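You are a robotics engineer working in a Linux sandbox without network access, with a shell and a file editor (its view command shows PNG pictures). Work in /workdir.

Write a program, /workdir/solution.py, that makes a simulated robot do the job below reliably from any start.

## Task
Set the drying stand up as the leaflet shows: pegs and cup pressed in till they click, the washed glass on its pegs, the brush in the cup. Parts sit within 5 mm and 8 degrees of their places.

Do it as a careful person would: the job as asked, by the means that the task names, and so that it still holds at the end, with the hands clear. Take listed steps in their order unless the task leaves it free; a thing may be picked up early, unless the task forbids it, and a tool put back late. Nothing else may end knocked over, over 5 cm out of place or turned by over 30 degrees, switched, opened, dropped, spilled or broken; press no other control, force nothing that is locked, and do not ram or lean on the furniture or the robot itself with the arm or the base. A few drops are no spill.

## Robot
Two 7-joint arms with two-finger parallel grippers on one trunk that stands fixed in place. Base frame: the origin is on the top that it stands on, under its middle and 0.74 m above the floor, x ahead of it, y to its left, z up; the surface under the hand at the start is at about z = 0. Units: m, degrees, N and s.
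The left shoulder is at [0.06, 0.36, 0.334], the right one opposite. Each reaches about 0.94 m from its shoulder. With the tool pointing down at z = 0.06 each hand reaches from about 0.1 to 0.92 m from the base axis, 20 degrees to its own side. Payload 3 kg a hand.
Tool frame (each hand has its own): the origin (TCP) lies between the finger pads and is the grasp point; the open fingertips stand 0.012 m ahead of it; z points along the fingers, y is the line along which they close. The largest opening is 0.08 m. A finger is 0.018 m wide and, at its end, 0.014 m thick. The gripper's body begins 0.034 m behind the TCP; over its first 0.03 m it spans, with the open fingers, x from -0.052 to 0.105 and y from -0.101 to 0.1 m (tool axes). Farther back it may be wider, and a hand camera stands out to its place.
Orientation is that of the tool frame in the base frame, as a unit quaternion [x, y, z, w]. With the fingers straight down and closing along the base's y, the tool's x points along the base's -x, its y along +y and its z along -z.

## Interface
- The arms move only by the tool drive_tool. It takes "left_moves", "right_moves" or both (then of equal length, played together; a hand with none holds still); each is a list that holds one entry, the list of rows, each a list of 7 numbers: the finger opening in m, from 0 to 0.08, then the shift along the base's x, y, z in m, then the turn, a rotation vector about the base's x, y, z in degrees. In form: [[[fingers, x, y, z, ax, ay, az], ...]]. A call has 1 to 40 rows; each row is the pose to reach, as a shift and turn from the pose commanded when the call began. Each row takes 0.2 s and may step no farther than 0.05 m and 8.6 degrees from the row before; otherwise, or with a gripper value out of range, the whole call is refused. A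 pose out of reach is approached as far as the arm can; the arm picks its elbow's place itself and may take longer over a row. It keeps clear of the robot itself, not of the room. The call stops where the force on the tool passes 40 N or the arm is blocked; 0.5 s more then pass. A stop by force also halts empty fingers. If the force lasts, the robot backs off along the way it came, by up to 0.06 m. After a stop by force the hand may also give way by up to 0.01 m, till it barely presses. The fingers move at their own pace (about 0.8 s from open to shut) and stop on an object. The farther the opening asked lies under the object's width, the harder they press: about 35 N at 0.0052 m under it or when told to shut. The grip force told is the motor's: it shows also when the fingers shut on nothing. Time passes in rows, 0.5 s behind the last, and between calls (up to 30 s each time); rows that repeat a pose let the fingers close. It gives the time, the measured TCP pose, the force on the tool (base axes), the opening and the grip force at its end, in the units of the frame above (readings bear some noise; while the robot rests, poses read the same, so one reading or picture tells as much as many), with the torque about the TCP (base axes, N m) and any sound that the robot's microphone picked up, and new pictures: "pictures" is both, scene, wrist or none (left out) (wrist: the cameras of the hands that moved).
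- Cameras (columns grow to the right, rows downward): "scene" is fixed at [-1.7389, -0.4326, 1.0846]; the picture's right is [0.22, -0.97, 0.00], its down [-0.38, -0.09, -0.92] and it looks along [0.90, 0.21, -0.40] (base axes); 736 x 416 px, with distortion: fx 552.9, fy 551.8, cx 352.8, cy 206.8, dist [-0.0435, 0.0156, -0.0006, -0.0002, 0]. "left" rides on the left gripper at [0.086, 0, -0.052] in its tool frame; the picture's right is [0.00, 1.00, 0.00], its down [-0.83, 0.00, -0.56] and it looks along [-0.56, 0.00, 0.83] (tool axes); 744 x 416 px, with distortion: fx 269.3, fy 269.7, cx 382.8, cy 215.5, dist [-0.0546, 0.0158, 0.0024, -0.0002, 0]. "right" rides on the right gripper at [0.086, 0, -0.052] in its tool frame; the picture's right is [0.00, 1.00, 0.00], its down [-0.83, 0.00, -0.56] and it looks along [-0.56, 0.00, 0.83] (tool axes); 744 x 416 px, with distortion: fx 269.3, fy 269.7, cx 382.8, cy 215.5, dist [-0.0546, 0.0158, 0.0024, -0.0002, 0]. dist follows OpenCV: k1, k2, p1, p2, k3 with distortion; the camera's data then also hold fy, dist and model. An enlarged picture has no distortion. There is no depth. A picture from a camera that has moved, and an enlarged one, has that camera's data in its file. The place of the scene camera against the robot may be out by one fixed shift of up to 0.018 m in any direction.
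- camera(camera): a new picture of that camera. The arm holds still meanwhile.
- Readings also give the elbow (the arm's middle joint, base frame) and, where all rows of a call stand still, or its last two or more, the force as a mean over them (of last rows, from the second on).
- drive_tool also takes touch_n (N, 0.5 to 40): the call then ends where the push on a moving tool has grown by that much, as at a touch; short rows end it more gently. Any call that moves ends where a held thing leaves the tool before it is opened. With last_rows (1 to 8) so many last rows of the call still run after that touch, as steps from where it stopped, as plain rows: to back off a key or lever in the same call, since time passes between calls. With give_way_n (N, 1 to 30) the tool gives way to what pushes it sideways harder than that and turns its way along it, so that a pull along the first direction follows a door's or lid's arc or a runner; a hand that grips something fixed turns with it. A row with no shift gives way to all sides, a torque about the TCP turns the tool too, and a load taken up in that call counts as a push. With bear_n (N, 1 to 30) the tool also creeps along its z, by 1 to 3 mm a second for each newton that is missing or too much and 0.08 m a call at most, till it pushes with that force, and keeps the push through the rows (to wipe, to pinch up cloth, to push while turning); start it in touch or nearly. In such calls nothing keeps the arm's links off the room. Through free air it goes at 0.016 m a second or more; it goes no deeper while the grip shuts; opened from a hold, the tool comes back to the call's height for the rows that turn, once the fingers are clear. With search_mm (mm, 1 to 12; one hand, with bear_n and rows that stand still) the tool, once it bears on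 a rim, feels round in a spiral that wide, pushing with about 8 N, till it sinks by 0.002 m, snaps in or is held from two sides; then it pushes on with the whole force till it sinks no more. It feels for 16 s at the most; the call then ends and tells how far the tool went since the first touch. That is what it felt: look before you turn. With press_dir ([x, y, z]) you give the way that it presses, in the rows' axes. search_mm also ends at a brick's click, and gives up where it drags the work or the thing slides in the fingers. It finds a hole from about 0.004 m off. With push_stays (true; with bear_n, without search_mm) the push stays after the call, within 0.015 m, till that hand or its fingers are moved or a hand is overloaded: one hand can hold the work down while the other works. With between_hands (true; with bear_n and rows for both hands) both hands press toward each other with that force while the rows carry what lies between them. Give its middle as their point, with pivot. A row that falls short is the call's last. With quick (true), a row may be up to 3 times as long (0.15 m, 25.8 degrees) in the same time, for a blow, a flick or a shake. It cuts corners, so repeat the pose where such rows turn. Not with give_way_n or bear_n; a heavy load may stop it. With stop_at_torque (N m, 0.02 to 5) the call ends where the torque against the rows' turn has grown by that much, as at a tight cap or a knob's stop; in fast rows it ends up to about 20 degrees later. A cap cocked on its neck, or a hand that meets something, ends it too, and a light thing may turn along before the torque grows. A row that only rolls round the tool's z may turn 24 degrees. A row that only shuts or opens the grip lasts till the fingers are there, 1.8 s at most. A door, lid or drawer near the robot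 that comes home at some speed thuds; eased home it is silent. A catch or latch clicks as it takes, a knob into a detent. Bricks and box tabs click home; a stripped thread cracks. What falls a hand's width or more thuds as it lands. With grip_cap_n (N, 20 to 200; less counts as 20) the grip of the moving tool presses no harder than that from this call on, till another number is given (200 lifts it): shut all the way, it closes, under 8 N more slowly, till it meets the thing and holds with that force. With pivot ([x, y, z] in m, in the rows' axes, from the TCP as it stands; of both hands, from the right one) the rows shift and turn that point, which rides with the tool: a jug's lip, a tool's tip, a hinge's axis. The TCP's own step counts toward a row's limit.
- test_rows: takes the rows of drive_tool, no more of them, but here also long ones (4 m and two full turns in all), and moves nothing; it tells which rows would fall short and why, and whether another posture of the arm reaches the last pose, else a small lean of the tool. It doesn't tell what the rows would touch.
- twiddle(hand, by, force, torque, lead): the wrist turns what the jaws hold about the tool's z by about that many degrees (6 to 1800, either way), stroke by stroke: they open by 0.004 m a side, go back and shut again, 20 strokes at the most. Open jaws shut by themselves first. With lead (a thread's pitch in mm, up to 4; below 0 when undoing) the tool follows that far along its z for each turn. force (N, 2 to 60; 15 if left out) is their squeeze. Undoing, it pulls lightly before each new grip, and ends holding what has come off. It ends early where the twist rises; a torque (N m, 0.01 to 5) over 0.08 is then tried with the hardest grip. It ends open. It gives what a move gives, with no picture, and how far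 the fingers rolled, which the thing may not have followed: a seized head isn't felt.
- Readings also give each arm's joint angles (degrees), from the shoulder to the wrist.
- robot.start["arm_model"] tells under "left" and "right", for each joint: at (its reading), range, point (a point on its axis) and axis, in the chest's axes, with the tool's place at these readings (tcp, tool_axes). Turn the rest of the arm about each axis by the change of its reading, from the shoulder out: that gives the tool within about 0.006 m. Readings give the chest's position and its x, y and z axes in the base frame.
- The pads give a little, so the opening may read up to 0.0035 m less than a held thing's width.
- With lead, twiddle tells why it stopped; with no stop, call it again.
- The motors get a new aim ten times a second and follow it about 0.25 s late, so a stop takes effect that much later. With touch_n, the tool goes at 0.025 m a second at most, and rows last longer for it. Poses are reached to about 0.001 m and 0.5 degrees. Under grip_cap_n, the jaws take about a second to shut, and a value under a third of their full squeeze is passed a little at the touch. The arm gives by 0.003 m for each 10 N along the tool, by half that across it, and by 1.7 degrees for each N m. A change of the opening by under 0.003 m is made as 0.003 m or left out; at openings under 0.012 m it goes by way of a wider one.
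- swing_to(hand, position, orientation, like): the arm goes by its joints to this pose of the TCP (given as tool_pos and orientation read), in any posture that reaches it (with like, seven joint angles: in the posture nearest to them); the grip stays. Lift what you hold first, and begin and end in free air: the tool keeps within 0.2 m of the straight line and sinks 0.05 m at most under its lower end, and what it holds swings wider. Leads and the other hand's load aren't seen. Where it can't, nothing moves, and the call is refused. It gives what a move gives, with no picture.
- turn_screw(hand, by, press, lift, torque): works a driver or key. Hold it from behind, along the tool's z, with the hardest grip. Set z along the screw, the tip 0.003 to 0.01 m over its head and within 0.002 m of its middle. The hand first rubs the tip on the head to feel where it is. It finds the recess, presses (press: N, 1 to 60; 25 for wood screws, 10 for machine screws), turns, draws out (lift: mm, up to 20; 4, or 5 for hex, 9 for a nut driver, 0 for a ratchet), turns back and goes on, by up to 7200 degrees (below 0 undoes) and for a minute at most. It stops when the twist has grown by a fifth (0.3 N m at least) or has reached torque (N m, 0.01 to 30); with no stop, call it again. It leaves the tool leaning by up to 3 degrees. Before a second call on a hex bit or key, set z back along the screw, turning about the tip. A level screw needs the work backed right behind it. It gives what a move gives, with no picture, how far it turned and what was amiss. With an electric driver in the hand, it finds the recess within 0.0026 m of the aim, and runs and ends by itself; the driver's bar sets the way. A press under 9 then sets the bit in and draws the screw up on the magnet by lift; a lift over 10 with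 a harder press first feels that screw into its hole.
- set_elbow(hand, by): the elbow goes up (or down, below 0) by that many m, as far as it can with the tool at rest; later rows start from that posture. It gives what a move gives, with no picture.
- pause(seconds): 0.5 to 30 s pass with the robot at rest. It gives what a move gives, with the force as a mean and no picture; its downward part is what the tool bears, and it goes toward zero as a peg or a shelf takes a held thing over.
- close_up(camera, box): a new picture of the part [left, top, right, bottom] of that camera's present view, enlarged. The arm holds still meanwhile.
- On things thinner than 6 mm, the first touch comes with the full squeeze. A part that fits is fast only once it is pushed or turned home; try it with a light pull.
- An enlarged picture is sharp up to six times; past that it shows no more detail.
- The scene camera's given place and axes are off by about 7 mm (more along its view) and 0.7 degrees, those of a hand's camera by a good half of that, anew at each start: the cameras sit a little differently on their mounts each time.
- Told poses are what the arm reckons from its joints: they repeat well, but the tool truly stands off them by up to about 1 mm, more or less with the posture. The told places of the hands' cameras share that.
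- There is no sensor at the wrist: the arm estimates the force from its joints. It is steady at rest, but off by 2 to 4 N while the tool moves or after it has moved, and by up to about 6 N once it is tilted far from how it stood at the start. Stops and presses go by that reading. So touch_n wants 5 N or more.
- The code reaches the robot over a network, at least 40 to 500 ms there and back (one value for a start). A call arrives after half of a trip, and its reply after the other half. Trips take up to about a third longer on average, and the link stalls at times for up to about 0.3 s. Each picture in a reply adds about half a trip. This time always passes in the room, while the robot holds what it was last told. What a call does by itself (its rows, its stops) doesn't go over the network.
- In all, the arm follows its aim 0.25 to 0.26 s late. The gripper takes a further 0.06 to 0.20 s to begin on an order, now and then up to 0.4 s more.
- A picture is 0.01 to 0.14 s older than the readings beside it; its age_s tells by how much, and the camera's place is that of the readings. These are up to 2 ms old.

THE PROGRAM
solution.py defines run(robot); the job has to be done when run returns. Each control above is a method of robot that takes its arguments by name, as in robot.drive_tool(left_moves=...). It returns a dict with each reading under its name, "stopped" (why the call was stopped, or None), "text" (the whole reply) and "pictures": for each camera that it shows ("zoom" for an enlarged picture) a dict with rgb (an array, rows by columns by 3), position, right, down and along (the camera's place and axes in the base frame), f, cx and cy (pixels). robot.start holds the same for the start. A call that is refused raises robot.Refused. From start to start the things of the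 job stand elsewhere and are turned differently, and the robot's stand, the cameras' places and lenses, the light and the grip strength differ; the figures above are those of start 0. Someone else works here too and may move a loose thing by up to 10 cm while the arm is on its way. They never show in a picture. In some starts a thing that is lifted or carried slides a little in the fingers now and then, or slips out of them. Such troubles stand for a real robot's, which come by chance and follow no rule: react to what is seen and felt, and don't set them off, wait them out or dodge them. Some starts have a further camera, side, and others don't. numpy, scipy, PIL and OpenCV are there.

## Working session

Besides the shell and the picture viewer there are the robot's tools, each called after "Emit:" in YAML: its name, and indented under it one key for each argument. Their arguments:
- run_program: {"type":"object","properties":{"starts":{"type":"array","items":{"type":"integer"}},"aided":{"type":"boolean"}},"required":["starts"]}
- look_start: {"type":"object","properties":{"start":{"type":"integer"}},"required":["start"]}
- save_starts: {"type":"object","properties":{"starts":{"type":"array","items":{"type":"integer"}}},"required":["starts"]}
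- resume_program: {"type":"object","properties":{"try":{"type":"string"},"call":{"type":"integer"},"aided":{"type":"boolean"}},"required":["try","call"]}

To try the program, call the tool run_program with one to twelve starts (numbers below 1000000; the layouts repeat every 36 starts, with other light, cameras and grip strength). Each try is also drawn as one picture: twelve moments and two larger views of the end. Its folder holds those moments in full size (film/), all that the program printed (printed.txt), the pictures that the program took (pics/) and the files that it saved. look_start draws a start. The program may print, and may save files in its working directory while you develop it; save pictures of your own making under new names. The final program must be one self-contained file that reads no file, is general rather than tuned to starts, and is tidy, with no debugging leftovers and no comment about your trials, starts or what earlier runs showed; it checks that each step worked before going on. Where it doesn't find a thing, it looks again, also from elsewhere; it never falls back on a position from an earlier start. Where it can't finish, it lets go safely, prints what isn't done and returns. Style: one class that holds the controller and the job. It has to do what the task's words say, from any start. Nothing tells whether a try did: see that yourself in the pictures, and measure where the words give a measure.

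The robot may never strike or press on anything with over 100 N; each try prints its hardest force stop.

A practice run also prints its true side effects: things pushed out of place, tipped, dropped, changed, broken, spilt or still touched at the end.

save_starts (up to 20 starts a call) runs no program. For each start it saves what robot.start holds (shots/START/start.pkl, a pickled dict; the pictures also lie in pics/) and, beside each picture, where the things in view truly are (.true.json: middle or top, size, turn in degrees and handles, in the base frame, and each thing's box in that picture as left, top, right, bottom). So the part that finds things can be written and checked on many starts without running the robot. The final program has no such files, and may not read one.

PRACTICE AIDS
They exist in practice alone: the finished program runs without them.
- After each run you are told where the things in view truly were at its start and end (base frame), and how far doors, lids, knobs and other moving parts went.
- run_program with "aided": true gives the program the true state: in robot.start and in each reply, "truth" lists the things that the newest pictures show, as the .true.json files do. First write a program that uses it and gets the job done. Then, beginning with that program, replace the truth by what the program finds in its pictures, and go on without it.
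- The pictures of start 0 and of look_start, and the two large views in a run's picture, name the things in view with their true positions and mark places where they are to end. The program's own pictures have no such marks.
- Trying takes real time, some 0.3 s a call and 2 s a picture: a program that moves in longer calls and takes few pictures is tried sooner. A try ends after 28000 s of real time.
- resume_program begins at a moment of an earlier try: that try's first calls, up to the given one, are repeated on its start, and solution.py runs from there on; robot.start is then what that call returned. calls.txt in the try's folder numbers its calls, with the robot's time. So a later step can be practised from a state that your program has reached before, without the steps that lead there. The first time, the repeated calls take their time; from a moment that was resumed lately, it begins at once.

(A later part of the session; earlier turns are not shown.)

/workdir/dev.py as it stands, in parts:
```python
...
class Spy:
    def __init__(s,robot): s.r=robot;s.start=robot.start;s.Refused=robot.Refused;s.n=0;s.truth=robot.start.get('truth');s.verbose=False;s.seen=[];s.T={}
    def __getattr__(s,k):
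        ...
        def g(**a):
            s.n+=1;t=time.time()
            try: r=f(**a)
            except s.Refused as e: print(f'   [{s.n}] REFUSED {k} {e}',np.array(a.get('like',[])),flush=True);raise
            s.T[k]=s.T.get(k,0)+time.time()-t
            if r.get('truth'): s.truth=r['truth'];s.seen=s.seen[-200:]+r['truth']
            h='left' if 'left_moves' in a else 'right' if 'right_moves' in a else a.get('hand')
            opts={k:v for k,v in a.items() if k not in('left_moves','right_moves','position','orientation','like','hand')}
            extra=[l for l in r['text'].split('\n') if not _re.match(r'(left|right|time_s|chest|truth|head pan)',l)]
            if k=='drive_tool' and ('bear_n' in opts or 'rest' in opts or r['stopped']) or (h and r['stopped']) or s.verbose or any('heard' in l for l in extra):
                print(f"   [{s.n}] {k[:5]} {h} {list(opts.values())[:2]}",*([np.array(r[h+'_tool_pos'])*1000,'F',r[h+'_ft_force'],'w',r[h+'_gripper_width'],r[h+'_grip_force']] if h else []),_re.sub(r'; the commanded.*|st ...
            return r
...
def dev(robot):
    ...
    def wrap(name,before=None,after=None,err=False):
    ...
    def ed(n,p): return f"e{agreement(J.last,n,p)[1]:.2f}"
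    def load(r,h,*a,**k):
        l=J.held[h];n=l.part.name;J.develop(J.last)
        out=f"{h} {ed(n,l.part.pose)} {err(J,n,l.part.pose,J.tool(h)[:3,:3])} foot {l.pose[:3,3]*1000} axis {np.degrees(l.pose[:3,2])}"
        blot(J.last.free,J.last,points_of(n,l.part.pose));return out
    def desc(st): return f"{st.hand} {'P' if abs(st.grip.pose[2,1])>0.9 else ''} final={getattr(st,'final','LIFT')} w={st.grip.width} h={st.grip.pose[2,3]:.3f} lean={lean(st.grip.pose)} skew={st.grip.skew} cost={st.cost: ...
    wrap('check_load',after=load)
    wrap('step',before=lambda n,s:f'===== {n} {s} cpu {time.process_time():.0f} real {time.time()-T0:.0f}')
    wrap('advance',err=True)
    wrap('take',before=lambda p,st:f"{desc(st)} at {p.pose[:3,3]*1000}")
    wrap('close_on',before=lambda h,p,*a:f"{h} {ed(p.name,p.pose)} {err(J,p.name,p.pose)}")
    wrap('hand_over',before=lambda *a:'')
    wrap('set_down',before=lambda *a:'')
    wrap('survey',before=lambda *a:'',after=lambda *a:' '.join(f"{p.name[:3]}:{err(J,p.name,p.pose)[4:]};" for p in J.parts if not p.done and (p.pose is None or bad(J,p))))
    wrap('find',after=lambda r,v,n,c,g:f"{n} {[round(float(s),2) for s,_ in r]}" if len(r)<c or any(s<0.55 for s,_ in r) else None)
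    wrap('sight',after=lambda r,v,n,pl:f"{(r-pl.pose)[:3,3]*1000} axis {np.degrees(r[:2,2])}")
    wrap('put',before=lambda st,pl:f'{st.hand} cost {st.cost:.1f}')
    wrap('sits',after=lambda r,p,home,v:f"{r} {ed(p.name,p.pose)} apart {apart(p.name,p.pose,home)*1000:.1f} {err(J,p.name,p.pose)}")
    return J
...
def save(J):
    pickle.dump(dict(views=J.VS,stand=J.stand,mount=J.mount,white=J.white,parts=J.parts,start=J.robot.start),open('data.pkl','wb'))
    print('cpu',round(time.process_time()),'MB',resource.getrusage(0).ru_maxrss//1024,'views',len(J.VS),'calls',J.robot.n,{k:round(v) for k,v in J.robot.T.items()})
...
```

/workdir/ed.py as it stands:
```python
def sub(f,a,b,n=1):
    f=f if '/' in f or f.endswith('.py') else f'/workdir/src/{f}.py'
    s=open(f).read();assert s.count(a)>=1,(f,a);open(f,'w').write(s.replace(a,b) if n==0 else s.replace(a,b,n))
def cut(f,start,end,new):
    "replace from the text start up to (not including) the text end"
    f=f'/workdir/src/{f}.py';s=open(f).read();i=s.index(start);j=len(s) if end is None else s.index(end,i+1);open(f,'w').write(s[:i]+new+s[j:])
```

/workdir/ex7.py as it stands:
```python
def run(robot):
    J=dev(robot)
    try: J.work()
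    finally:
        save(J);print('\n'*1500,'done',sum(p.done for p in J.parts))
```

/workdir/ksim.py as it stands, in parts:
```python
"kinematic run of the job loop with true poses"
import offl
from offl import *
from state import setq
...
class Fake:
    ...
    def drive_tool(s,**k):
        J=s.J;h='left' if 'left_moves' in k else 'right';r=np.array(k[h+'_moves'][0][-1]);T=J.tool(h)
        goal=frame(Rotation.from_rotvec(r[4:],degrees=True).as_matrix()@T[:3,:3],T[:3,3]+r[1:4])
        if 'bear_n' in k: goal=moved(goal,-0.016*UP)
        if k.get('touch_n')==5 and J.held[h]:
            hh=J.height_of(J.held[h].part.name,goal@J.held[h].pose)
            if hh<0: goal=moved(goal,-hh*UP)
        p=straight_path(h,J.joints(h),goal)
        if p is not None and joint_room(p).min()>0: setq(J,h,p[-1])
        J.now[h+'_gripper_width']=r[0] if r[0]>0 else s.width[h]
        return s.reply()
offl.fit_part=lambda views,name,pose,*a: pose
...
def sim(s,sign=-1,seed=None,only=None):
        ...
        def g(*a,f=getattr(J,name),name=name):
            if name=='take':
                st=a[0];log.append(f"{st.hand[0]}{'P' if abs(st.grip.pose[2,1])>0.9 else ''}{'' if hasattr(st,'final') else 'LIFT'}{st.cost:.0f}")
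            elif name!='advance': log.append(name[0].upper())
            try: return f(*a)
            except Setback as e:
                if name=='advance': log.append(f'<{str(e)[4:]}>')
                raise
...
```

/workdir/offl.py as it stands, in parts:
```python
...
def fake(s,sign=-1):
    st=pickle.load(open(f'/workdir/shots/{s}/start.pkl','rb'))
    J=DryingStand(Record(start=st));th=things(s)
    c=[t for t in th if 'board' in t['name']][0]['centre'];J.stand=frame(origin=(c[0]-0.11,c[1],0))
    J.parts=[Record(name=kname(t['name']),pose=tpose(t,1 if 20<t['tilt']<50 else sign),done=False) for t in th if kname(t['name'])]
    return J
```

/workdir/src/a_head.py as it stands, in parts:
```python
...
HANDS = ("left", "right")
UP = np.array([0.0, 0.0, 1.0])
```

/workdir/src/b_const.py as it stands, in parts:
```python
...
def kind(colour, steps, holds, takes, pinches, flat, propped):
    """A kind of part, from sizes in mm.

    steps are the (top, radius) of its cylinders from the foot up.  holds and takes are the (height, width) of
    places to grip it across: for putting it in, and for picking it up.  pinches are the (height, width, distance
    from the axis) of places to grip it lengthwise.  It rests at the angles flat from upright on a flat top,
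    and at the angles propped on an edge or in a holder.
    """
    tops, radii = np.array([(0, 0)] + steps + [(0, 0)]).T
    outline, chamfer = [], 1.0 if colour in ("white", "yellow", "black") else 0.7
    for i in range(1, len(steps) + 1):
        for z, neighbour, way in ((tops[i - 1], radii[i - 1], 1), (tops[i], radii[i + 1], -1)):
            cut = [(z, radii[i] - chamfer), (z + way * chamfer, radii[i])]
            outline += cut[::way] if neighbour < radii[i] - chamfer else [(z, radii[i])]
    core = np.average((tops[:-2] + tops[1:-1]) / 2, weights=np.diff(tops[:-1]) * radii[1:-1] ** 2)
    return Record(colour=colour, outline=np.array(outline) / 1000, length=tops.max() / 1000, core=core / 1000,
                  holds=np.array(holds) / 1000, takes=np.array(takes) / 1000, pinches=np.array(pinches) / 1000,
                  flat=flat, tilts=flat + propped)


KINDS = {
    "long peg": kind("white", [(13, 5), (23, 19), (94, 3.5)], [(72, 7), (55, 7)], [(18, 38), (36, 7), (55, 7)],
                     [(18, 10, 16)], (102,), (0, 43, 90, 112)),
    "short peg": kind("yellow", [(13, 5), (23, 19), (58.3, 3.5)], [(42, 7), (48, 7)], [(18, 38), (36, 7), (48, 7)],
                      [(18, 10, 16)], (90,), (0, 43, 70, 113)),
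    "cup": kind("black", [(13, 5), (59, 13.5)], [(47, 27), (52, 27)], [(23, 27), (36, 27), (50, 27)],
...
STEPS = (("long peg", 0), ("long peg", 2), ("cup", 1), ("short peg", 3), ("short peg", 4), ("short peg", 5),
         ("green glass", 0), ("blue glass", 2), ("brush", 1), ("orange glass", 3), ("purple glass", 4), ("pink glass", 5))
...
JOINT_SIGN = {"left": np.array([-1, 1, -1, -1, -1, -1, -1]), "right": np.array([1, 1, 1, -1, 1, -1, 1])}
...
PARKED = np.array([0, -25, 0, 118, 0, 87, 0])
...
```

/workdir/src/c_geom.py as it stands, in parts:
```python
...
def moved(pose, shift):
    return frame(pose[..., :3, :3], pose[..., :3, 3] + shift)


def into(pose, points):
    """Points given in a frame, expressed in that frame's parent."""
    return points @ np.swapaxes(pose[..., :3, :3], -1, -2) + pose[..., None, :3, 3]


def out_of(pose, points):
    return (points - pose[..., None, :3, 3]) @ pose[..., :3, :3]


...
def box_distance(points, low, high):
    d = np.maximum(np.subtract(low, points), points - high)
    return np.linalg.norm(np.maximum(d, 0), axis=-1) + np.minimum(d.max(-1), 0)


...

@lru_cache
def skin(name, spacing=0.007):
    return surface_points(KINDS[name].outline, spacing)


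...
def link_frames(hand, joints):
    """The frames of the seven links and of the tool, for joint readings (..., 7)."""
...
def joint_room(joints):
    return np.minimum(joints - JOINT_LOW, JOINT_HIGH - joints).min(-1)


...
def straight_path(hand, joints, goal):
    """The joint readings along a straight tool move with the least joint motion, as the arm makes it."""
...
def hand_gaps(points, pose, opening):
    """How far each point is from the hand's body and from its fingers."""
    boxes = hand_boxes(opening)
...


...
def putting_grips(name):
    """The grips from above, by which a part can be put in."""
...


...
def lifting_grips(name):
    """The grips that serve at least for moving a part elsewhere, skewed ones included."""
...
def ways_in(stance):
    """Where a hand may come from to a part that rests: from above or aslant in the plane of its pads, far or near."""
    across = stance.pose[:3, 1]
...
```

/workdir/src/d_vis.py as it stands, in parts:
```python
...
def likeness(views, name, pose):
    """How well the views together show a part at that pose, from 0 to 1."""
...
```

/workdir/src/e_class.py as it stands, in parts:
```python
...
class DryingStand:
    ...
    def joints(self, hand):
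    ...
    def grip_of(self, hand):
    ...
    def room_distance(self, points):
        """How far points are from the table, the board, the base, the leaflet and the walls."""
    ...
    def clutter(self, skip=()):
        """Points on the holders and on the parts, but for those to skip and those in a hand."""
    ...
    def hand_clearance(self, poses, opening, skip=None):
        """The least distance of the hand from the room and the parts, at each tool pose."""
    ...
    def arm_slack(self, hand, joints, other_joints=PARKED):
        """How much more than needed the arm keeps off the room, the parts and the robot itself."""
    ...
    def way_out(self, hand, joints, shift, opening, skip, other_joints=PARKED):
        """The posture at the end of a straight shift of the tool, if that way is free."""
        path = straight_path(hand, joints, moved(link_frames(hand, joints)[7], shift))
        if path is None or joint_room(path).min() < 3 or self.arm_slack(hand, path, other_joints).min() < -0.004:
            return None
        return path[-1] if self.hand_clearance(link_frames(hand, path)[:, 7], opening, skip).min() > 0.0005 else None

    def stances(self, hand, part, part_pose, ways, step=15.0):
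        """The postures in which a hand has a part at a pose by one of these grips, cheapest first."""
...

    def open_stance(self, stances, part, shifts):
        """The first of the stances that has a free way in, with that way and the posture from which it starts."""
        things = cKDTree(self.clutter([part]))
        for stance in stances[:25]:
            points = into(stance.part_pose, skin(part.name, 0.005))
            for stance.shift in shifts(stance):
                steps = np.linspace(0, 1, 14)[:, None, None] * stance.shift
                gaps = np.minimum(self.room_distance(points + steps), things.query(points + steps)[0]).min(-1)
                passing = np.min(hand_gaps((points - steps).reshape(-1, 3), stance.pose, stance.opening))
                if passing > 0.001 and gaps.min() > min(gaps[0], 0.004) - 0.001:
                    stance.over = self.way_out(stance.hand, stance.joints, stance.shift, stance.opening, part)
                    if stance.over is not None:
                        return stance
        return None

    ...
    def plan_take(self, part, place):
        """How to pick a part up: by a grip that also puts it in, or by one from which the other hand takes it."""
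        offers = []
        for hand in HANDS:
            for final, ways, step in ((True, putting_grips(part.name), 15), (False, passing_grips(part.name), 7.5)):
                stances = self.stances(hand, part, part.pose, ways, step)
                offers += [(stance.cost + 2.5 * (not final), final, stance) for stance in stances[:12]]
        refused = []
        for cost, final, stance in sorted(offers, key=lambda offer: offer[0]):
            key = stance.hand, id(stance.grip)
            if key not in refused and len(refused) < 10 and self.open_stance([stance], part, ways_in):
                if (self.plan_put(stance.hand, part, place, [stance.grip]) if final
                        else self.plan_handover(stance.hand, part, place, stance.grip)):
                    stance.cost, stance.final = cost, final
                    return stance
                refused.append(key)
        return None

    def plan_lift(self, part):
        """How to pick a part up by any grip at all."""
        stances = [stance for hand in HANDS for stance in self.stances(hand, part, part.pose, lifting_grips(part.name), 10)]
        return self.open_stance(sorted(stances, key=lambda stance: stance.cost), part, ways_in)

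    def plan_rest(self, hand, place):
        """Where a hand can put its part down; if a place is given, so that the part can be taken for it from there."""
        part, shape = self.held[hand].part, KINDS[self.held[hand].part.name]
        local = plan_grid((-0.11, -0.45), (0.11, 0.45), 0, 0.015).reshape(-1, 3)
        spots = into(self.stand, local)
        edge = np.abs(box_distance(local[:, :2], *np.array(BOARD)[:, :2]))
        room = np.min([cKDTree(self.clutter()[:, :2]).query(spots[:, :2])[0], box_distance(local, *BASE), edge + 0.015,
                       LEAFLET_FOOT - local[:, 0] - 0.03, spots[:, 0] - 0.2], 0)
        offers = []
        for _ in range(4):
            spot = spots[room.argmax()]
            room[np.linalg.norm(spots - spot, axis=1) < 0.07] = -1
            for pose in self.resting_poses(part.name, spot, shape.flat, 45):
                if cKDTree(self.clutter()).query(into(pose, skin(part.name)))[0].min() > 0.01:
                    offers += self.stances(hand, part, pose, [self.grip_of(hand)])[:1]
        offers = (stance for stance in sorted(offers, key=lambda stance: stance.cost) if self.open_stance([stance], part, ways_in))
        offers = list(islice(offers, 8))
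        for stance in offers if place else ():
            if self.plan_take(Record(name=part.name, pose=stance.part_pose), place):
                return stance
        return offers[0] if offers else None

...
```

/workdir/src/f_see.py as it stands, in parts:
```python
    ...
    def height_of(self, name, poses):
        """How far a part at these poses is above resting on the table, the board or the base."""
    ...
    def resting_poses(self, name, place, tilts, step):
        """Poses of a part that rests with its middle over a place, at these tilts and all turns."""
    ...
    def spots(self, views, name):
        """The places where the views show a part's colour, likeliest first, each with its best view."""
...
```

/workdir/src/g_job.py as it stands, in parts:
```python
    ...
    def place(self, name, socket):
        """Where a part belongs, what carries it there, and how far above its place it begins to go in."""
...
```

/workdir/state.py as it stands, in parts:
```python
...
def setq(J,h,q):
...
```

```bash
cd /workdir; cat offl.py state.py; cat > t_b.py <<'E'
from ksim import *
J=sim(0,only='xx')
E
cat > t_b.py <<'E'
import ksim
from ksim import *
s=int(sys.argv[1])
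J=fake(s,-1)
for p in J.parts: p.sure=True
for h in HANDS: setq(J,h,PARKED)
for n,k in STEPS:
    if n=='brush': break
    p=[p for p in J.parts if p.name==n and not p.done][0];p.pose=J.place(n,k).pose;p.done=True;J.filled[k]=p
part=[p for p in J.parts if p.name=='brush'][0];place=J.place('brush',1)
print(part.pose.round(3))
for h in HANDS:
    st=J.stances(h,part,part.pose,putting_grips('brush'));print(h,len(st),J.open_stance(st,part,ways_in) is not None)
    st=J.stances(h,part,place.pose,putting_grips('brush'));print(h,len(st),J.open_stance(st,part,lambda _:[place.rise*UP]) is not None)
E
OPENBLAS_NUM_THREADS=1 python t_b.py 0
```

```text
import json,glob,pickle,time,sys
exec(''.join(open(f).read() for f in sorted(glob.glob('/workdir/src/[a-h]_*.py'))))
np.set_printoptions(precision=3,suppress=True,linewidth=200)
NM={'long white peg':'long peg','short yellow peg':'short peg','black brush cup':'cup','red stem brush':'brush'}
def kname(n): return NM.get(n) or (n.split()[0]+' glass' if 'glass' in n else None)
def things(s):
    th={}
    for f in glob.glob(f'/workdir/shots/{s%36}/pics/*.true.json'):
        for t in json.load(open(f))['things']: th[(t['name'],tuple(t['centre']))]=t
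    return list(th.values())
def tpose(t,sign=-1):
    az=np.radians(t['yaw']+90*sign);tl=np.radians(t['tilt']);a=np.array([np.cos(az)*np.sin(tl),np.sin(az)*np.sin(tl),np.cos(tl)])
    return axis_frame(np.array(t['centre'])-a*KINDS[kname(t['name'])].length/2,a)
def fake(s,sign=-1):
    st=pickle.load(open(f'/workdir/shots/{s}/start.pkl','rb'))
    J=DryingStand(Record(start=st));th=things(s)
    c=[t for t in th if 'board' in t['name']][0]['centre'];J.stand=frame(origin=(c[0]-0.11,c[1],0))
    J.parts=[Record(name=kname(t['name']),pose=tpose(t,1 if 20<t['tilt']<50 else sign),done=False) for t in th if kname(t['name'])]
    return J
from viz import *
def joints_of(hand,F):
    prev=frame(origin=ARM_FOOT[hand]);q=[]
    for i,(a,d,al) in enumerate(LINKS):
        m=turn(0,al).T@prev[:3,:3].T@F[i][:3,:3];q.append(np.degrees(np.arctan2(m[1,0],m[0,0])));prev=F[i]
    j=(np.array(q)-JOINT_ZERO)*JOINT_SIGN[hand];return (j-JOINT_LOW+4)%360+JOINT_LOW-4
def setq(J,h,q):
    T=link_frames(h,q)[7];J.now[h+'_joint angles']=list(q);J.now[h+'_tool_pos']=T[:3,3];J.now[h+'_orientation']=Rotation.from_matrix(T[:3,:3]).as_quat()
def at(run,call):
    J,VS=load(run);v=[v for v in VS if v.call<=call][-1];J.now=dict(J.now)
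    J.parts=[Record(name=n,pose=p,done=d) for n,p,d in v.parts]
    for p in J.parts:
        if p.done: J.filled[int(np.linalg.norm(into(J.stand,SOCKETS)[:,:2]-p.pose[:2,3],axis=1).argmin())]=p
    for h in HANDS:
        setq(J,h,joints_of(h,v.bodies[h][0]));J.opening[h]=v.bodies[h][2];J.now[h+'_gripper_width']=v.bodies[h][2]
        if v.held[h]:
            n,pose,w=v.held[h];c=[p for p in J.parts if p.name==n and not p.done];J.opening[h]=0
            J.held[h]=Record(part=c[0] if len(c)==1 else min(c,key=lambda p:np.linalg.norm(p.pose[:3,3]-J.tool(h)[:3,3])),pose=pose,width=w)
    return J,vTraceback (most recent call last):
  File "/workdir/t_b.py", line 9, in <module>
    p=[p for p in J.parts if p.name==n and not p.done][0];p.pose=J.place(n,k).pose;p.done=True;J.filled[k]=p
      ~~~~~~~~~~~~~~~~~~~~~~~~~~~~~~~~~~~~~~~~~~~~~~~~^^^
IndexError: list index out of range
```

```bash
cd /workdir; sed -i 's/    p=\[p for p in J.parts if p.name==n and not p.done\]\[0\];p.pose/    P=[p for p in J.parts if p.name==n and not p.done];p=P[0] if P else Record(name=n,sure=True);J.parts+=[] if P else [p];p.pose/' t_b.py; OPENBLAS_NUM_THREADS=1 python t_b.py 0
```

```text
[[ 1.    -0.    -0.     0.225]
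 [ 0.     1.    -0.    -0.138]
 [ 0.     0.     1.     0.011]
 [ 0.     0.     0.     1.   ]]
left 112 True
left 120 False
right 113 True
right 120 False
```

```bash
cd /workdir; cat > p.py <<'E'
from ed import *
sub('b_const','''                  holds=np.array(holds) / 1000,''','''                  sections=np.array([(-radii[1:-1], tops[:-2]), (radii[1:-1], tops[1:-1])]).swapaxes(1, 2) / 1000,
                  holds=np.array(holds) / 1000,''')
sub('c_geom','''@lru_cache
def holder_points''','''def part_distance(name, points):
    """How far points, given in a part's frame, are from that part; 0 inside it."""
    section = np.stack([np.hypot(points[..., 0], points[..., 1]), points[..., 2]], -1)
    return np.maximum(box_distance(section[..., None, :], *KINDS[name].sections).min(-1), 0)


@lru_cache
def holder_points''')
cut('e_class','        things = cKDTree(self.clutter([part]))\n','                    stance.over =','''        things = self.clutter([part])
        for stance in stances[:25]:
            points = into(stance.part_pose, skin(part.name, 0.005))
            near = things[part_distance(part.name, out_of(stance.part_pose, things)) < 0.12]
            for stance.shift in shifts(stance):
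                steps = np.linspace(0, 1, 14)[:, None, None] * stance.shift
                gaps = np.hstack([self.room_distance(points + steps), part_distance(part.name, out_of(stance.part_pose, near - steps))])
                passing = np.min(hand_gaps((points - steps).reshape(-1, 3), stance.pose, stance.opening))
                if passing > 0.001 and (gaps > np.minimum(gaps[0], 0.004) - 0.0015).all():
''')
cut('e_class','        offers = []\n        for _ in range(4):','        for stance in offers if place','''        roomy = []
        for _ in range(4):
            roomy.append(spots[room.argmax()])
            room[np.linalg.norm(spots - roomy[-1], axis=1) < 0.07] = -1
        things = cKDTree(self.clutter())
        for tilts in (shape.flat, (60, 120), (0, 30, 150, 180)):
            poses = np.concatenate([self.resting_poses(part.name, spot, tilts, 45) for spot in roomy])
            poses = poses[things.query(into(poses, skin(part.name)))[0].min(-1) > 0.01]
            offers = [stance for pose in poses for stance in self.stances(hand, part, pose, [self.grip_of(hand)])[:1]]
            offers.sort(key=lambda stance: stance.cost)
            if offers := list(islice((stance for stance in offers if self.open_stance([stance], part, ways_in)), 8)):
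                break
''')
E
python p.py; export OPENBLAS_NUM_THREADS=1; python t_b.py 0; (timeout 500 python ksim.py 0 3 9 14 > tmp/k1.txt 2>&1 & timeout 500 python ksim.py 29 26 30 19 > tmp/k2.txt 2>&1; wait); cat tmp/k1.txt tmp/k2.txt
```

```text
[[ 1.    -0.    -0.     0.225]
 [ 0.     1.    -0.    -0.138]
 [ 0.     0.     1.     0.011]
 [ 0.     0.     0.     1.   ]]
left 112 True
left 120 True
right 113 True
right 120 True
0 -1 None 71s 81sw cup lLIFT10 S <left arm has no free route> S l6 H (32s 18sw);
3 -1 None 44s 98sw cup rP10 H (4s 12sw); sho rPLIFT3 S l3 H <right hand fell short: None> l0 (17s 22sw); blu r10 (6s 6sw);
9 -1 None 22s 80sw sho rPLIFT3 S r3 H (6s 14sw);
14 -1 None 23s 75sw sho lPLIFT4 S l3 H (6s 9sw);
29 -1 None 57s 78sw lon l3 <left hand fell short: None> H (6s 8sw);
26 -1 None 192s 7sw lon FAILED [[0.411, 0.344, 0.034]] <long peg is out of reach> <long peg is out of reach> <long peg is out of reach> <long peg is out of reach> <long peg is out of reach> <long peg is out of reach> <long peg is out of reach> <long peg is out of reach>
30 -1 None 28s 89sw blu lLIFT10 H (4s 12sw);
19 -1 None 21s 72sw sho rPLIFT4 S l3 H (7s 15sw);
```

```bash
cd /workdir; cat > t_c.py <<'E'
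import ksim
from ksim import *
s=int(sys.argv[1]);name=sys.argv[2]
J=fake(s,-1)
for p in J.parts: p.sure=True
for h in HANDS: setq(J,h,PARKED)
for part in [p for p in J.parts if p.name==name]:
  print(part.pose.round(3),out_of(J.stand,part.pose[None,:3,3]),J.height_of(name,part.pose))
  for h in HANDS:
    st=J.stances(h,part,part.pose,lifting_grips(name));print(h,len(st),J.open_stance(st,part,ways_in) is not None)
    things = J.clutter([part])
    for stance in st[:3]:
        points = into(stance.part_pose, skin(part.name, 0.005))
        near = things[part_distance(part.name, out_of(stance.part_pose, things)) < 0.12]
        for shift in ways_in(stance)[:3]:
            steps = np.linspace(0, 1, 14)[:, None, None] * shift
            g1=J.room_distance(points + steps);g2=part_distance(part.name, out_of(stance.part_pose, near - steps))
            passing = np.min(hand_gaps((points - steps).reshape(-1, 3), stance.pose, stance.opening))
            print('  ',shift,passing,[(g-np.minimum(g[0],0.004)).min() for g in (g1,g2)])
E
python t_c.py 26 'long peg'
```

```text
[[-0.     1.     0.     0.411]
 [ 0.208  0.    -0.978  0.344]
 [-0.978 -0.    -0.208  0.034]
 [ 0.     0.     0.     1.   ]] [[0.106 0.292 0.034]] -0.0003870121434983269
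left 120 False
   [0.    0.    0.065] 0.007999999999999983 [np.float64(0.0), np.float64(-0.0034264883881498266)]
   [-0.     0.021  0.061] 0.007999999999999983 [np.float64(0.0), np.float64(-0.003488803166501946)]
   [ 0.    -0.021  0.061] 0.007999999999999983 [np.float64(0.0), np.float64(-0.004)]
   [0.    0.    0.065] 0.007999999999999983 [np.float64(0.0), np.float64(-0.0034264883881498266)]
   [-0.     0.021  0.061] 0.007999999999999983 [np.float64(0.0), np.float64(-0.003488803166501946)]
   [ 0.    -0.021  0.061] 0.007999999999999983 [np.float64(0.0), np.float64(-0.004)]
   [0.    0.    0.065] 0.007999999999999983 [np.float64(0.0), np.float64(-0.0034264883881498266)]
   [-0.     0.021  0.061] 0.007999999999999983 [np.float64(0.0), np.float64(-0.003488803166501946)]
   [ 0.    -0.021  0.061] 0.007999999999999983 [np.float64(0.0), np.float64(-0.004)]
right 97 False
   [0.    0.    0.065] 0.007999999999999983 [np.float64(0.0), np.float64(-0.0034264883881498266)]
   [-0.     0.021  0.061] 0.007999999999999983 [np.float64(0.0), np.float64(-0.003488803166501946)]
   [ 0.    -0.021  0.061] 0.007999999999999983 [np.float64(0.0), np.float64(-0.004)]
   [0.    0.    0.065] 0.007999999999999983 [np.float64(0.0), np.float64(-0.0034264883881498266)]
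   [-0.     0.021  0.061] 0.007999999999999983 [np.float64(0.0), np.float64(-0.003488803166501946)]
   [ 0.    -0.021  0.061] 0.007999999999999983 [np.float64(0.0), np.float64(-0.004)]
   [0.    0.    0.065] 0.007999999999999983 [np.float64(0.0), np.float64(-0.0034264883881498266)]
   [-0.     0.021  0.061] 0.007999999999999983 [np.float64(0.0), np.float64(-0.003488803166501946)]
   [ 0.    -0.021  0.061] 0.007999999999999983 [np.float64(0.0), np.float64(-0.004)]
[[-0.05  -0.97   0.237  0.21 ]
 [-0.202  0.242  0.949  0.418]
 [-0.978  0.    -0.208  0.023]
 [ 0.     0.     0.     1.   ]] [[-0.095  0.366  0.023]] -0.0003870121434983234
left 120 True
   [0.    0.    0.065] 0.007999999999999993 [np.float64(0.0), np.float64(0.04978316424056843)]
   [-0.005 -0.021  0.061] 0.007999999999999983 [np.float64(0.0), np.float64(0.0448784834278646)]
   [0.005 0.021 0.061] 0.007999999999999983 [np.float64(0.0), np.float64(0.04978316424056843)]
   [0.    0.    0.065] 0.007999999999999983 [np.float64(0.0), np.float64(0.04978316424056843)]
   [-0.005 -0.021  0.061] 0.007999999999999976 [np.float64(0.0), np.float64(0.0448784834278646)]
   [0.005 0.021 0.061] 0.007999999999999983 [np.float64(0.0), np.float64(0.04978316424056843)]
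   [0.    0.    0.065] 0.0001404170021310422 [np.float64(0.0), np.float64(0.04978316424056843)]
   [-0.005 -0.021  0.061] -0.0019350288425444041 [np.float64(0.0), np.float64(0.0448784834278646)]
   [0.005 0.021 0.061] 0.0022659417147038617 [np.float64(0.0), np.float64(0.04978316424056843)]
right 0 False
```

```bash
cd /workdir; cat > p.py <<'E'
from ed import *
sub('e_class','def open_stance(self, stances, part, shifts):','def open_stance(self, stances, part, shifts, graze=0.0015):')
sub('e_class','np.minimum(gaps[0], 0.004) - 0.0015)','np.minimum(gaps[0], 0.004) - graze)')
sub('e_class','''        """How to pick a part up by any grip at all."""''','''        """How to pick a part up by any grip at all, if need be nudging a neighbour."""''')
sub('e_class','''        return self.open_stance(sorted(stances, key=lambda stance: stance.cost), part, ways_in)
''','''        stances.sort(key=lambda stance: stance.cost)
        return self.open_stance(stances, part, ways_in) or self.open_stance(stances, part, ways_in, 0.005)
''')
sub('ksim.py','''        if p is not None and joint_room(p).min()>0: setq(J,h,p[-1])
''','''        if p is not None and joint_room(p).min()>0: setq(J,h,p[-1])
        elif os.environ.get('V'): print('short',[f.name for f in traceback.extract_stack()[-5:-1]],J.joints(h),r,None if p is None else p[-1])
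''')
sub('ksim.py','import offl\n','import offl,os,traceback\n')
sub('ksim.py','''                if name=='advance': log.append''','''                if name=='advance' and os.environ.get('V'): print([f.name for f in traceback.extract_tb(e.__traceback__)],{h:J.joints(h) for h in HANDS});pickle.dump(dict(now=J.now,parts=J.parts,held=J.held,opening=J.opening,tried=J.tried,stand=J.stand),open('tmp/st.pkl','wb'))
                if name=='advance': log.append''')
E
python p.py; export OPENBLAS_NUM_THREADS=1; V=1 python ksim.py 3:sho 29:lon 0:cup
```

```text
short ['advance', 'put', 'let_go', 'drive'] [  8.697   5.732  32.43  168.569 -25.056   7.265 110.876] [0.023 0.    0.    0.06  0.    0.    0.   ] None
['g', 'advance', 'put', 'let_go', 'drive'] {'left': array([  0., -25.,   0., 118.,   0.,  87.,   0.]), 'right': array([  8.697,   5.732,  32.43 , 168.569, -25.056,   7.265, 110.876])}
3 -1 None 39s 39sw sho rPLIFT3 S l3 H <right hand fell short: None> l0 (21s 21sw);
short ['fetch', 'g', 'take', 'drive'] [-23.102  18.812  16.641 158.102 -72.599   8.396 -43.033] [ 0.     0.     0.     0.065 -0.     0.    -0.   ] None
['g', 'advance', 'fetch', 'g', 'take', 'drive'] {'left': array([-23.102,  18.812,  16.641, 158.102, -72.599,   8.396, -43.033]), 'right': array([  0., -25.,   0., 118.,   0.,  87.,   0.])}
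29 -1 None 12s 15sw lon l3 <left hand fell short: None> H (9s 8sw);
0 -1 None 24s 20sw cup lLIFT10 S r5 H (24s 20sw);
```

```bash
cd /workdir; cat > t_d.py <<'E'
from offl import *
def sv(hand,q):
    frames=link_frames(hand,q);axes = frames[:7, :3, 2] * JOINT_SIGN[hand][:, None]
    jac = np.hstack([np.cross(axes, frames[7, :3, 3] - frames[:7, :3, 3]), axes]).T
    return np.linalg.svd(jac)[1]
for h,q in (('right',[  8.697,   5.732,  32.43 , 168.569, -25.056,   7.265, 110.876]),('left',[-23.102,  18.812,  16.641, 158.102, -72.599,   8.396, -43.033]),('left',PARKED),('left',[5.5, -12.9, 6.3, 132.7, 1.7, 60.2, 11.0])):
    print(sv(h,np.array(q)))
    for dz in (0.01,0.02,0.03,0.04,0.05,0.06):
        p=straight_path(h,q,moved(link_frames(h,q)[7],dz*UP));print(None if p is None else p[-1])
E
python t_d.py
```

```text
[2.027 1.732 0.732 0.265 0.253 0.028]
[  2.062   2.283  43.178 169.793 -10.405   8.681 100.504]
[  1.114  -1.715  49.266 170.253   6.862  10.942  88.628]
[  3.989  -5.423  49.514 170.173  17.33   13.963  81.528]
[  6.777  -8.824  48.356 170.067  22.939  17.104  77.77 ]
[  8.908 -12.046  47.136 169.978  26.265  20.223  75.561]
None
[2.019 1.587 1.065 0.293 0.227 0.057]
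[-25.223  16.256  19.371 159.893 -66.859   8.764 -48.104]
[-27.721  13.609  22.729 161.662 -60.503   9.16  -53.52 ]
[-30.67   10.834  26.882 163.415 -53.258   9.565 -59.454]
[-34.122   7.853  32.055 165.158 -44.587   9.956 -66.26 ]
[-37.989   4.514  38.52  166.892 -33.382  10.343 -74.672]
[-40.955   0.585  45.599 168.457 -17.833  10.955 -85.853]
[1.827 1.778 1.053 0.386 0.354 0.198]
[  0.    -24.7    -0.    116.264  -0.     88.436  -0.   ]
[  0.    -24.357  -0.    114.484  -0.     89.873  -0.   ]
[ -0.    -23.97    0.    112.656   0.     91.314   0.   ]
[ -0.    -23.539   0.    110.779   0.     92.76    0.   ]
[ -0.    -23.063   0.    108.85    0.     94.213   0.   ]
[  0.    -22.542   0.    106.868  -0.     95.675   0.   ]
[1.893 1.855 0.859 0.378 0.303 0.216]
[  5.498 -13.435   6.258 131.719   1.729  61.714  10.969]
[  5.494 -13.921   6.217 130.696   1.752  63.222  10.943]
[  5.488 -14.36    6.177 129.633   1.77   64.722  10.92 ]
[  5.481 -14.75    6.138 128.528   1.782  66.216  10.902]
[  5.473 -15.093   6.1   127.382   1.79   67.704  10.887]
[  5.464 -15.389   6.063 126.195   1.794  69.186  10.876]
```

```bash
cd /workdir; cat > p.py <<'E'
from ed import *
sub('e_class','''        if path is None or joint_room(path).min() < 3 or self.arm_slack(hand, path, other_joints).min() < -0.004:
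            return None
        return path[-1] if self.hand_clearance(link_frames(hand, path)[:, 7], opening, skip).min() > 0.0005 else None
''','''        if path is None or joint_room(path).min() < 3 or np.abs(np.diff(path, axis=0)).max() > 9:
            return None
        gap = self.hand_clearance(link_frames(hand, path)[:, 7], opening, skip).min()
        return path[-1] if gap > 0.0005 and self.arm_slack(hand, path, other_joints).min() > -0.004 else None
''')
sub('dev.py','''    wrap('take',before=lambda p,st:''','''    wrap('take',before=lambda st,p:''')
sub('dev.py','''    wrap('find',after=lambda r,v,n,c,g:f"{n} {[round(float(s),2) for s,_ in r]}" if len(r)<c or any(s<0.55 for s,_ in r) else None)
''','''    wrap('locate',after=lambda r,v,ps,e:f"{ps[0].name} unsure {[None if p.pose is None else round(float(likeness(v,p.name,p.pose)),2) for p in ps if not p.sure]}" if any(not p.sure for p in ps) else None)
    wrap('doubt',before=lambda p:p.name)
''')
sub('dev.py','''    wrap('sits',after=lambda r,p,home,v:f"{r} {ed(p.name,p.pose)}''','''    wrap('sits',after=lambda r,p,home,v:f"{r} {ed(p.name,p.pose)}''')
sub('dev.py','s.verbose=False;s.seen=[];s.T={}','s.verbose=False;s.seen=[];s.T={};s.log=[]')
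sub('dev.py','''np.array(a.get('like',[])),flush=True);raise''','''np.array(a.get('like',[])),flush=True);s.log.append((s.n,k,a,None));raise
            s.log.append((s.n,k,a,{k:v for k,v in r.items() if k not in('pictures','text')}))''')
sub('dev.py','start=J.robot.start),open','start=J.robot.start,log=J.robot.log),open')
E
python p.py; export OPENBLAS_NUM_THREADS=1; (timeout 570 python ksim.py $(seq 0 17) > tmp/k1.txt 2>&1 & timeout 570 python ksim.py $(seq 18 35) > tmp/k2.txt 2>&1; wait); cat tmp/k1.txt tmp/k2.txt | cut -c1-220
```

```text
0 -1 None 67s 81sw cup lLIFT10 S <left arm has no free route> S l6 H (25s 18sw);
1 -1 None 29s 88sw pur lLIFT4 S r4 H (10s 17sw);
2 -1 None 27s 76sw
3 -1 None 36s 93sw cup rP10 H (4s 12sw); sho rPLIFT3 S l3 H (10s 15sw); blu r10 (6s 6sw);
4 -1 None 21s 74sw
5 -1 None 21s 67sw
6 -1 None 20s 83sw
7 -1 None 30s 88sw
8 -1 None 27s 78sw
9 -1 None 26s 80sw sho rPLIFT3 S r3 H (6s 14sw);
10 -1 None 21s 78sw
11 -1 None 23s 77sw sho rLIFT6 H (3s 11sw);
12 -1 None 27s 81sw
13 -1 None 34s 79sw lon rLIFT1 H (10s 9sw);
14 -1 None 30s 75sw sho lPLIFT4 S l3 H (7s 9sw);
15 -1 None 32s 83sw
16 -1 None 27s 74sw
17 -1 None 30s 83sw
18 -1 None 45s 71sw
19 -1 None 23s 73sw sho rPLIFT4 S l3 H (7s 15sw);
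20 -1 None 28s 78sw sho r9 H (2s 11sw); ora lLIFT3 (3s 4sw);
21 -1 None 28s 75sw
22 -1 None 24s 84sw
23 -1 None 29s 93sw sho lPLIFT3 S l3 H (8s 13sw);
24 -1 None 30s 86sw pin r10 H (5s 11sw);
25 -1 None 31s 81sw
26 -1 None 39s 78sw lon lLIFT0 H (11s 8sw); pin lLIFT6 H (2s 5sw);
27 -1 None 26s 65sw sho r15 H (4s 9sw);
28 -1 None 27s 68sw
29 -1 None 23s 77sw
30 -1 None 31s 89sw blu lLIFT10 H (5s 12sw);
31 -1 None 19s 73sw
32 -1 None 33s 78sw
33 -1 None 23s 73sw
34 -1 None 36s 84sw
35 -1 None 34s 81sw sho r11 H (5s 12sw);
```

```bash
cd /workdir; cat src/[a-h]_*.py dev.py ex7.py > solution.py; rm -rf src_019; cp -r src src_019; python -c "import solution"
```

```text
(no output)
```

Emit:
run_program:
  starts: [3,26,9,1]
  aided: true

```text
start 3: the program ran to its end; ended at 700 s after 382 calls; force stops 0; side effects: none; picture: runs/019_start3/film.png
truly, at the start (base frame, m): green glass downstem middle [0.283, -0.343, 0.057], turned 80.0 degrees; blue glass mouth tube middle [0.18, -0.249, 0.054], turned 31.0 degrees; orange glass bowl middle [0.439, -0.325, 0.035], turned 97.0 degrees; purple glass reducer middle [0.358, -0.387, 0.036], turned -9.0 degrees; pink glass bowl middle [0.434, -0.387, 0.034], turned 15.0 degrees; red stem brush middle [0.225, -0.238, 0.075], turned -90.0 degrees; long white peg middle [0.424, 0.33, 0.017], turned 51.0 degrees; long white peg middle [0.323, 0.316, 0.017], turned 44.0 degrees; short yellow peg middle [0.434, -0.013, 0.03], turned 153.0 degrees; short yellow peg middle [0.287, 0.164, 0.03], turned -117.0 degrees; short yellow peg middle [0.43, 0.063, 0.03], turned -176.0 degrees; black brush cup middle [0.129, 0.214, 0.013], turned -20.0 degrees; drying stand leaflet middle [0.572, -0.048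, 0.144], turned -90.0 degrees; blue work board middle [0.415, -0.048, 0.021], turned -90.0 degrees; slate drying base middle [0.305, -0.048, 0.021], turned -90.0 degrees
truly, at the end (base frame, m): green glass downstem middle [0.339, 0.027, 0.087], turned -115.0 degrees; blue glass mouth tube middle [0.339, -0.123, 0.084], turned -113.0 degrees; orange glass bowl middle [0.271, 0.027, 0.065], turned 67.0 degrees; purple glass reducer middle [0.271, -0.048, 0.066], turned 157.0 degrees; pink glass bowl middle [0.27, -0.123, 0.064], turned 29.0 degrees; red stem brush middle [0.338, -0.048, 0.099], turned -30.0 degrees; long white peg middle [0.339, 0.027, 0.066], turned 37.0 degrees; long white peg middle [0.339, -0.123, 0.066], turned 112.0 degrees; short yellow peg middle [0.271, -0.123, 0.048], turned -176.0 degrees; short yellow peg middle [0.271, 0.027, 0.047], turned 136.0 degrees; short yellow peg middle [0.271, -0.048, 0.048], turned 178.0 degrees; black brush cup middle [0.339, -0.048, 0.048], turned 3.0 degrees
] tilt 0.4/0 foot [-10.3   0.1  41.3] axis [ 14.8  -0.  -55.3]
   [358] drive right [5] [270.5 -48.   83.5] F [1.2, 0.3, 2.7] w 0.0146 18.2 
[361]   sits True e0.96 apart 0.1 err [-0.  -0.3 -0.1] tilt 0.2/0
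[361] step ===== pink glass 5 cpu 92 real 931
[361] take right  final=True w=0.0145 h=0.040 lean=0 skew=0 cost=0.3 open=0.030 shift=[-0.  0. 65.] at [ 435.2 -386.7   11. ]
[365] close_on right e0.75 err [ 0.4 -0.7 -0.5] tilt 0.1/0
[369] put right cost 2.2
[372]   check_load right e0.86 err [ 0.7 -0.2 -0.1] tilt 0.1/0 foot [ 0.3 -0.  40.3] axis [ -0.   -0.1 -57.3]
[372]   sight [-0.1 -0.1 -0.1] axis [-0.2  0.1]
[374]   check_load right e0.86 err [ 0.3 -0.3  0.1] tilt 0.2/0 foot [ 0.2 -0.1 40.1] axis [ -0.   -0.1 -57.3]
   [376] drive right [5] [ 271.2 -122.7   80.9] F [2.8, -0.5, 2.0] w 0.0135 20.1 
[379]   sits True e0.92 apart 0.5 err [ 0.5 -0.4 -0.6] tilt 0.3/0
cpu 95 MB 244 views 81 calls 382 {'drive_tool': 443, 'swing_to': 322, 'camera': 43, 'close_up': 64, 'pause': 4}




























































































































































































































































































































































































































































































































































































































































































































































































































































































































































































































































































































































































































































































































































































































































































































































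 done 12

start 26: the program ran to its end; ended at 844 s after 498 calls; force stops 1, the hardest at 42 N; side effects: none; picture: runs/019_start26/film.png
truly, at the start (base frame, m): green glass downstem middle [0.426, -0.276, 0.057], turned -83.0 degrees; blue glass mouth tube middle [0.42, -0.204, 0.054], turned -74.0 degrees; orange glass bowl middle [0.235, -0.185, 0.035], turned -89.0 degrees; purple glass reducer middle [0.243, -0.287, 0.036], turned -35.0 degrees; pink glass bowl middle [0.113, -0.215, 0.013], turned 94.0 degrees; red stem brush middle [0.225, -0.138, 0.075], turned -90.0 degrees; long white peg middle [0.411, 0.298, 0.024], turned 0.0 degrees; long white peg middle [0.221, 0.463, 0.013], turned 166.0 degrees; short yellow peg middle [0.429, 0.451, 0.014], turned 173.0 degrees; short yellow peg middle [0.143, 0.041, 0.024], turned 6.0 degrees; short yellow peg middle [0.306, 0.356, 0.03], turned 3.0 degrees; black brush cup middle [0.429, 0.154, 0.024], turned 146.0 degrees; drying stand leaflet middle [0.572, 0.052, 0.144], turned -90.0 degrees; blue work board middle [0.415, 0.052, 0.021], turned -90.0 degrees; slate drying base middle [0.305, 0.052, 0.021], turned -90.0 degrees
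truly, at the end (base frame, m): green glass downstem middle [0.338, 0.127, 0.087], turned -38.0 degrees; blue glass mouth tube middle [0.338, -0.023, 0.084], turned -73.0 degrees; orange glass bowl middle [0.269, 0.127, 0.065], turned 0.0 degrees; purple glass reducer middle [0.269, 0.052, 0.066], turned 113.0 degrees; pink glass bowl middle [0.27, -0.023, 0.064], turned 171.0 degrees; red stem brush middle [0.338, 0.052, 0.099], turned -29.0 degrees; long white peg middle [0.339, -0.023, 0.066], turned 30.0 degrees; long white peg middle [0.338, 0.127, 0.066], turned 47.0 degrees; short yellow peg middle [0.27, 0.052, 0.048], turned -24.0 degrees; short yellow peg middle [0.27, 0.127, 0.048], turned -112.0 degrees; short yellow peg middle [0.271, -0.023, 0.048], turned 32.0 degrees; black brush cup middle [0.338, 0.052, 0.048], turned 160.0 degrees
ey 
[467]   survey 
[467] take left  final=False w=0.035 h=0.006 lean=-105 skew=0 cost=3.0 open=0.051 shift=[ 0.  0. 65.] at [ 329.4 -177.5   30. ]
[472] close_on left e0.80 err [-0.5  0.3  1.2] tilt 105.4/106
[476] hand_over 
[478]   check_load left e0.91 err [-0.3 -0.3 -0.2] tilt 75.0/76 foot [ 6.8 -0.3  2.5] axis [-55.4   0.   14.7]
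[481] close_on right e0.85 err [-0.2  0.7  0.3] tilt 75.0/76
[486] put right cost 0.4
[490]   check_load right e0.89 err [-0.   0.  -0.1] tilt 0.1/1 foot [ 0.2 -0.1 39.8] axis [ -0.1   0.  -57.3]
[490]   sight [ 0.3 -0.2 -0. ] axis [ 0.2 -0.4]
[492]   check_load right e0.93 err [-0.1 -0.1  0. ] tilt 0.6/1 foot [ 0.5 -0.2 39.8] axis [ -0.1   0.1 -57.3]
   [494] drive right [5] [270.7 -22.4  80.7] F [-1.7, 1.3, 1.9] w 0.0138 20.1 stops so far: 1, the hardest at 42 N | 
[497]   sits True e0.96 apart 0.8 err [-0.4  0.1 -0.5] tilt 0.2/0
cpu 123 MB 246 views 103 calls 498 {'drive_tool': 502, 'swing_to': 421, 'camera': 57, 'close_up': 69, 'pause': 15}




























































































































































































































































































































































































































































































































































































































































































































































































































































































































































































































































































































































































































































































































































































































































































































































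 done 12

start 9: the program ran to its end; ended at 633 s after 345 calls; force stops 0; side effects: none; picture: runs/019_start9/film.png
truly, at the start (base frame, m): green glass downstem middle [0.465, -0.338, 0.057], turned 11.0 degrees; blue glass mouth tube middle [0.209, -0.2, 0.054], turned 93.0 degrees; orange glass bowl middle [0.389, -0.344, 0.035], turned 32.0 degrees; purple glass reducer middle [0.294, -0.228, 0.036], turned -88.0 degrees; pink glass bowl middle [0.447, -0.246, 0.034], turned -12.0 degrees; red stem brush middle [0.275, -0.188, 0.075], turned -90.0 degrees; long white peg middle [0.382, 0.399, 0.013], turned -114.0 degrees; long white peg middle [0.357, 0.283, 0.024], turned -133.0 degrees; short yellow peg middle [0.203, 0.292, 0.03], turned -35.0 degrees; short yellow peg middle [0.215, 0.027, 0.03], turned -169.0 degrees; short yellow peg middle [0.297, 0.393, 0.019], turned 46.0 degrees; black brush cup middle [0.478, 0.356, 0.024], turned -35.0 degrees; drying stand leaflet middle [0.622, 0.002, 0.144], turned -90.0 degrees; blue work board middle [0.465, 0.002, 0.021], turned -90.0 degrees; slate drying base middle [0.355, 0.002, 0.021], turned -90.0 degrees
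truly, at the end (base frame, m): green glass downstem middle [0.388, 0.076, 0.087], turned 69.0 degrees; blue glass mouth tube middle [0.388, -0.072, 0.084], turned 123.0 degrees; orange glass bowl middle [0.32, 0.077, 0.065], turned -172.0 degrees; purple glass reducer middle [0.32, 0.001, 0.066], turned 22.0 degrees; pink glass bowl middle [0.32, -0.074, 0.063], turned 33.0 degrees; red stem brush middle [0.388, 0.003, 0.099], turned -38.0 degrees; long white peg middle [0.388, -0.073, 0.066], turned 38.0 degrees; long white peg middle [0.388, 0.076, 0.066], turned 134.0 degrees; short yellow peg middle [0.32, -0.073, 0.047], turned 60.0 degrees; short yellow peg middle [0.32, 0.077, 0.048], turned 0.0 degrees; short yellow peg middle [0.32, 0.001, 0.048], turned 89.0 degrees; black brush cup middle [0.388, 0.001, 0.048], turned 23.0 degrees
3, 1.5] w 0.0136 18.3 the left tool went since the first touch: [-0.0004, 0.0003, -0.0058] | it sank and bears again, or is held from two sides
[325]   sits True e0.95 apart 0.7 err [-0.6  0.4 -0.1] tilt 0.5/0
[325] step ===== pink glass 5 cpu 88 real 889
[325] take right  final=True w=0.0145 h=0.040 lean=0 skew=0 cost=0.2 open=0.030 shift=[-0.  0. 65.] at [ 447.  -245.7   10.9]
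[330] close_on right e0.86 err [ 0.   0.  -0.8] tilt 0.0/0
[334] put right cost 1.4
[337]   check_load right e0.88 err [-0.4  0.3  0.1] tilt 0.2/0 foot [ 0.2  0.1 39.5] axis [  0.1   0.  -57.3]
[337]   sight [-0.6 -0.6 -0.1] axis [-0.1 -0.3]
[339]   check_load right e0.96 err [ 0.4  0.2 -0.2] tilt 0.1/0 foot [ 0.2  0.2 39.3] axis [  0.1   0.  -57.3]
   [341] drive right [5] [320.3 -74.   80.1] F [-0.6, 1.4, -0.2] w 0.014 18.2 
[344]   sits True e0.94 apart 1.0 err [ 0.2 -0.5  0.4] tilt 0.3/0
cpu 91 MB 239 views 77 calls 345 {'drive_tool': 480, 'swing_to': 254, 'camera': 39, 'close_up': 57, 'pause': 2}




























































































































































































































































































































































































































































































































































































































































































































































































































































































































































































































































































































































































































































































































































































































































































































































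 done 12

start 1: the program ran to its end; ended at 740 s after 362 calls; force stops 0; side effects: none; picture: runs/019_start1/film.png
truly, at the start (base frame, m): green glass downstem middle [0.447, -0.293, 0.057], turned 121.0 degrees; blue glass mouth tube middle [0.495, -0.128, 0.054], turned -96.0 degrees; orange glass bowl middle [0.383, -0.252, 0.035], turned 100.0 degrees; purple glass reducer middle [0.161, -0.219, 0.012], turned 92.0 degrees; pink glass bowl middle [0.217, -0.195, 0.034], turned 91.0 degrees; red stem brush middle [0.275, -0.188, 0.075], turned -90.0 degrees; long white peg middle [0.447, 0.233, 0.024], turned 106.0 degrees; long white peg middle [0.402, 0.31, 0.024], turned -145.0 degrees; short yellow peg middle [0.332, 0.262, 0.03], turned -86.0 degrees; short yellow peg middle [0.149, 0.186, 0.024], turned 87.0 degrees; short yellow peg middle [0.468, 0.391, 0.019], turned -169.0 degrees; black brush cup middle [0.219, 0.291, 0.024], turned 100.0 degrees; drying stand leaflet middle [0.622, 0.002, 0.144], turned -90.0 degrees; blue work board middle [0.465, 0.002, 0.021], turned -90.0 degrees; slate drying base middle [0.355, 0.002, 0.021], turned -90.0 degrees
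truly, at the end (base frame, m): green glass downstem middle [0.389, 0.077, 0.087], turned 136.0 degrees; blue glass mouth tube middle [0.388, -0.074, 0.084], turned 68.0 degrees; orange glass bowl middle [0.322, 0.076, 0.065], turned -110.0 degrees; purple glass reducer middle [0.321, 0.002, 0.066], turned -24.0 degrees; pink glass bowl middle [0.321, -0.073, 0.064], turned -104.0 degrees; red stem brush middle [0.389, 0.002, 0.099], turned -61.0 degrees; long white peg middle [0.389, 0.077, 0.066], turned -2.0 degrees; long white peg middle [0.389, -0.073, 0.066], turned 180.0 degrees; short yellow peg middle [0.321, 0.077, 0.048], turned 149.0 degrees; short yellow peg middle [0.321, -0.073, 0.048], turned -44.0 degrees; short yellow peg middle [0.321, 0.002, 0.048], turned 136.0 degrees; black brush cup middle [0.389, 0.002, 0.048], turned 31.0 degrees
0.4 -0.7  0.2] tilt 0.4/0 foot [-9.7 -0.  41.4] axis [ 14.5  -0.1 -55.4]
   [337] drive right [5] [320.2   2.5  83.1] F [0.7, -1.0, 1.3] w 0.0147 16.7 
[340]   sits True e0.97 apart 0.8 err [1.2 0.2 0.1] tilt 0.4/0
[340] step ===== pink glass 5 cpu 81 real 955
[340] take left  final=True w=0.0145 h=0.040 lean=0 skew=0 cost=0.4 open=0.030 shift=[ 0. -0. 65.] at [ 217.5 -195.    10.8]
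[346] close_on left e0.81 err [-0.3 -0.2 -0.7] tilt 0.1/0
[350] put left cost 0.5
[352]   check_load left e0.96 err [-0.2 -0.5  0.4] tilt 0.2/0 foot [-0.1 -0.6 39.4] axis [ -0.1   0.1 -57.3]
[352]   sight [ 0.  -0.1 -0.2] axis [-0.1 -0.1]
[354]   check_load left e0.93 err [ 0.  -0.7 -0.3] tilt 0.4/0 foot [ 0.1 -0.7 39.2] axis [ -0.1   0.1 -57.3]
   [356] drive left [5] [321.6 -72.5  80.3] F [-0.4, -0.6, 0.8] w 0.0142 17.1 
[359]   sits True e0.94 apart 0.4 err [ 0.6  0.1 -0.7] tilt 0.6/0
cpu 84 MB 238 views 78 calls 362 {'drive_tool': 474, 'swing_to': 318, 'camera': 42, 'close_up': 75, 'pause': 2}




























































































































































































































































































































































































































































































































































































































































































































































































































































































































































































































































































































































































































































































































































































































































































































































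 done 12
```

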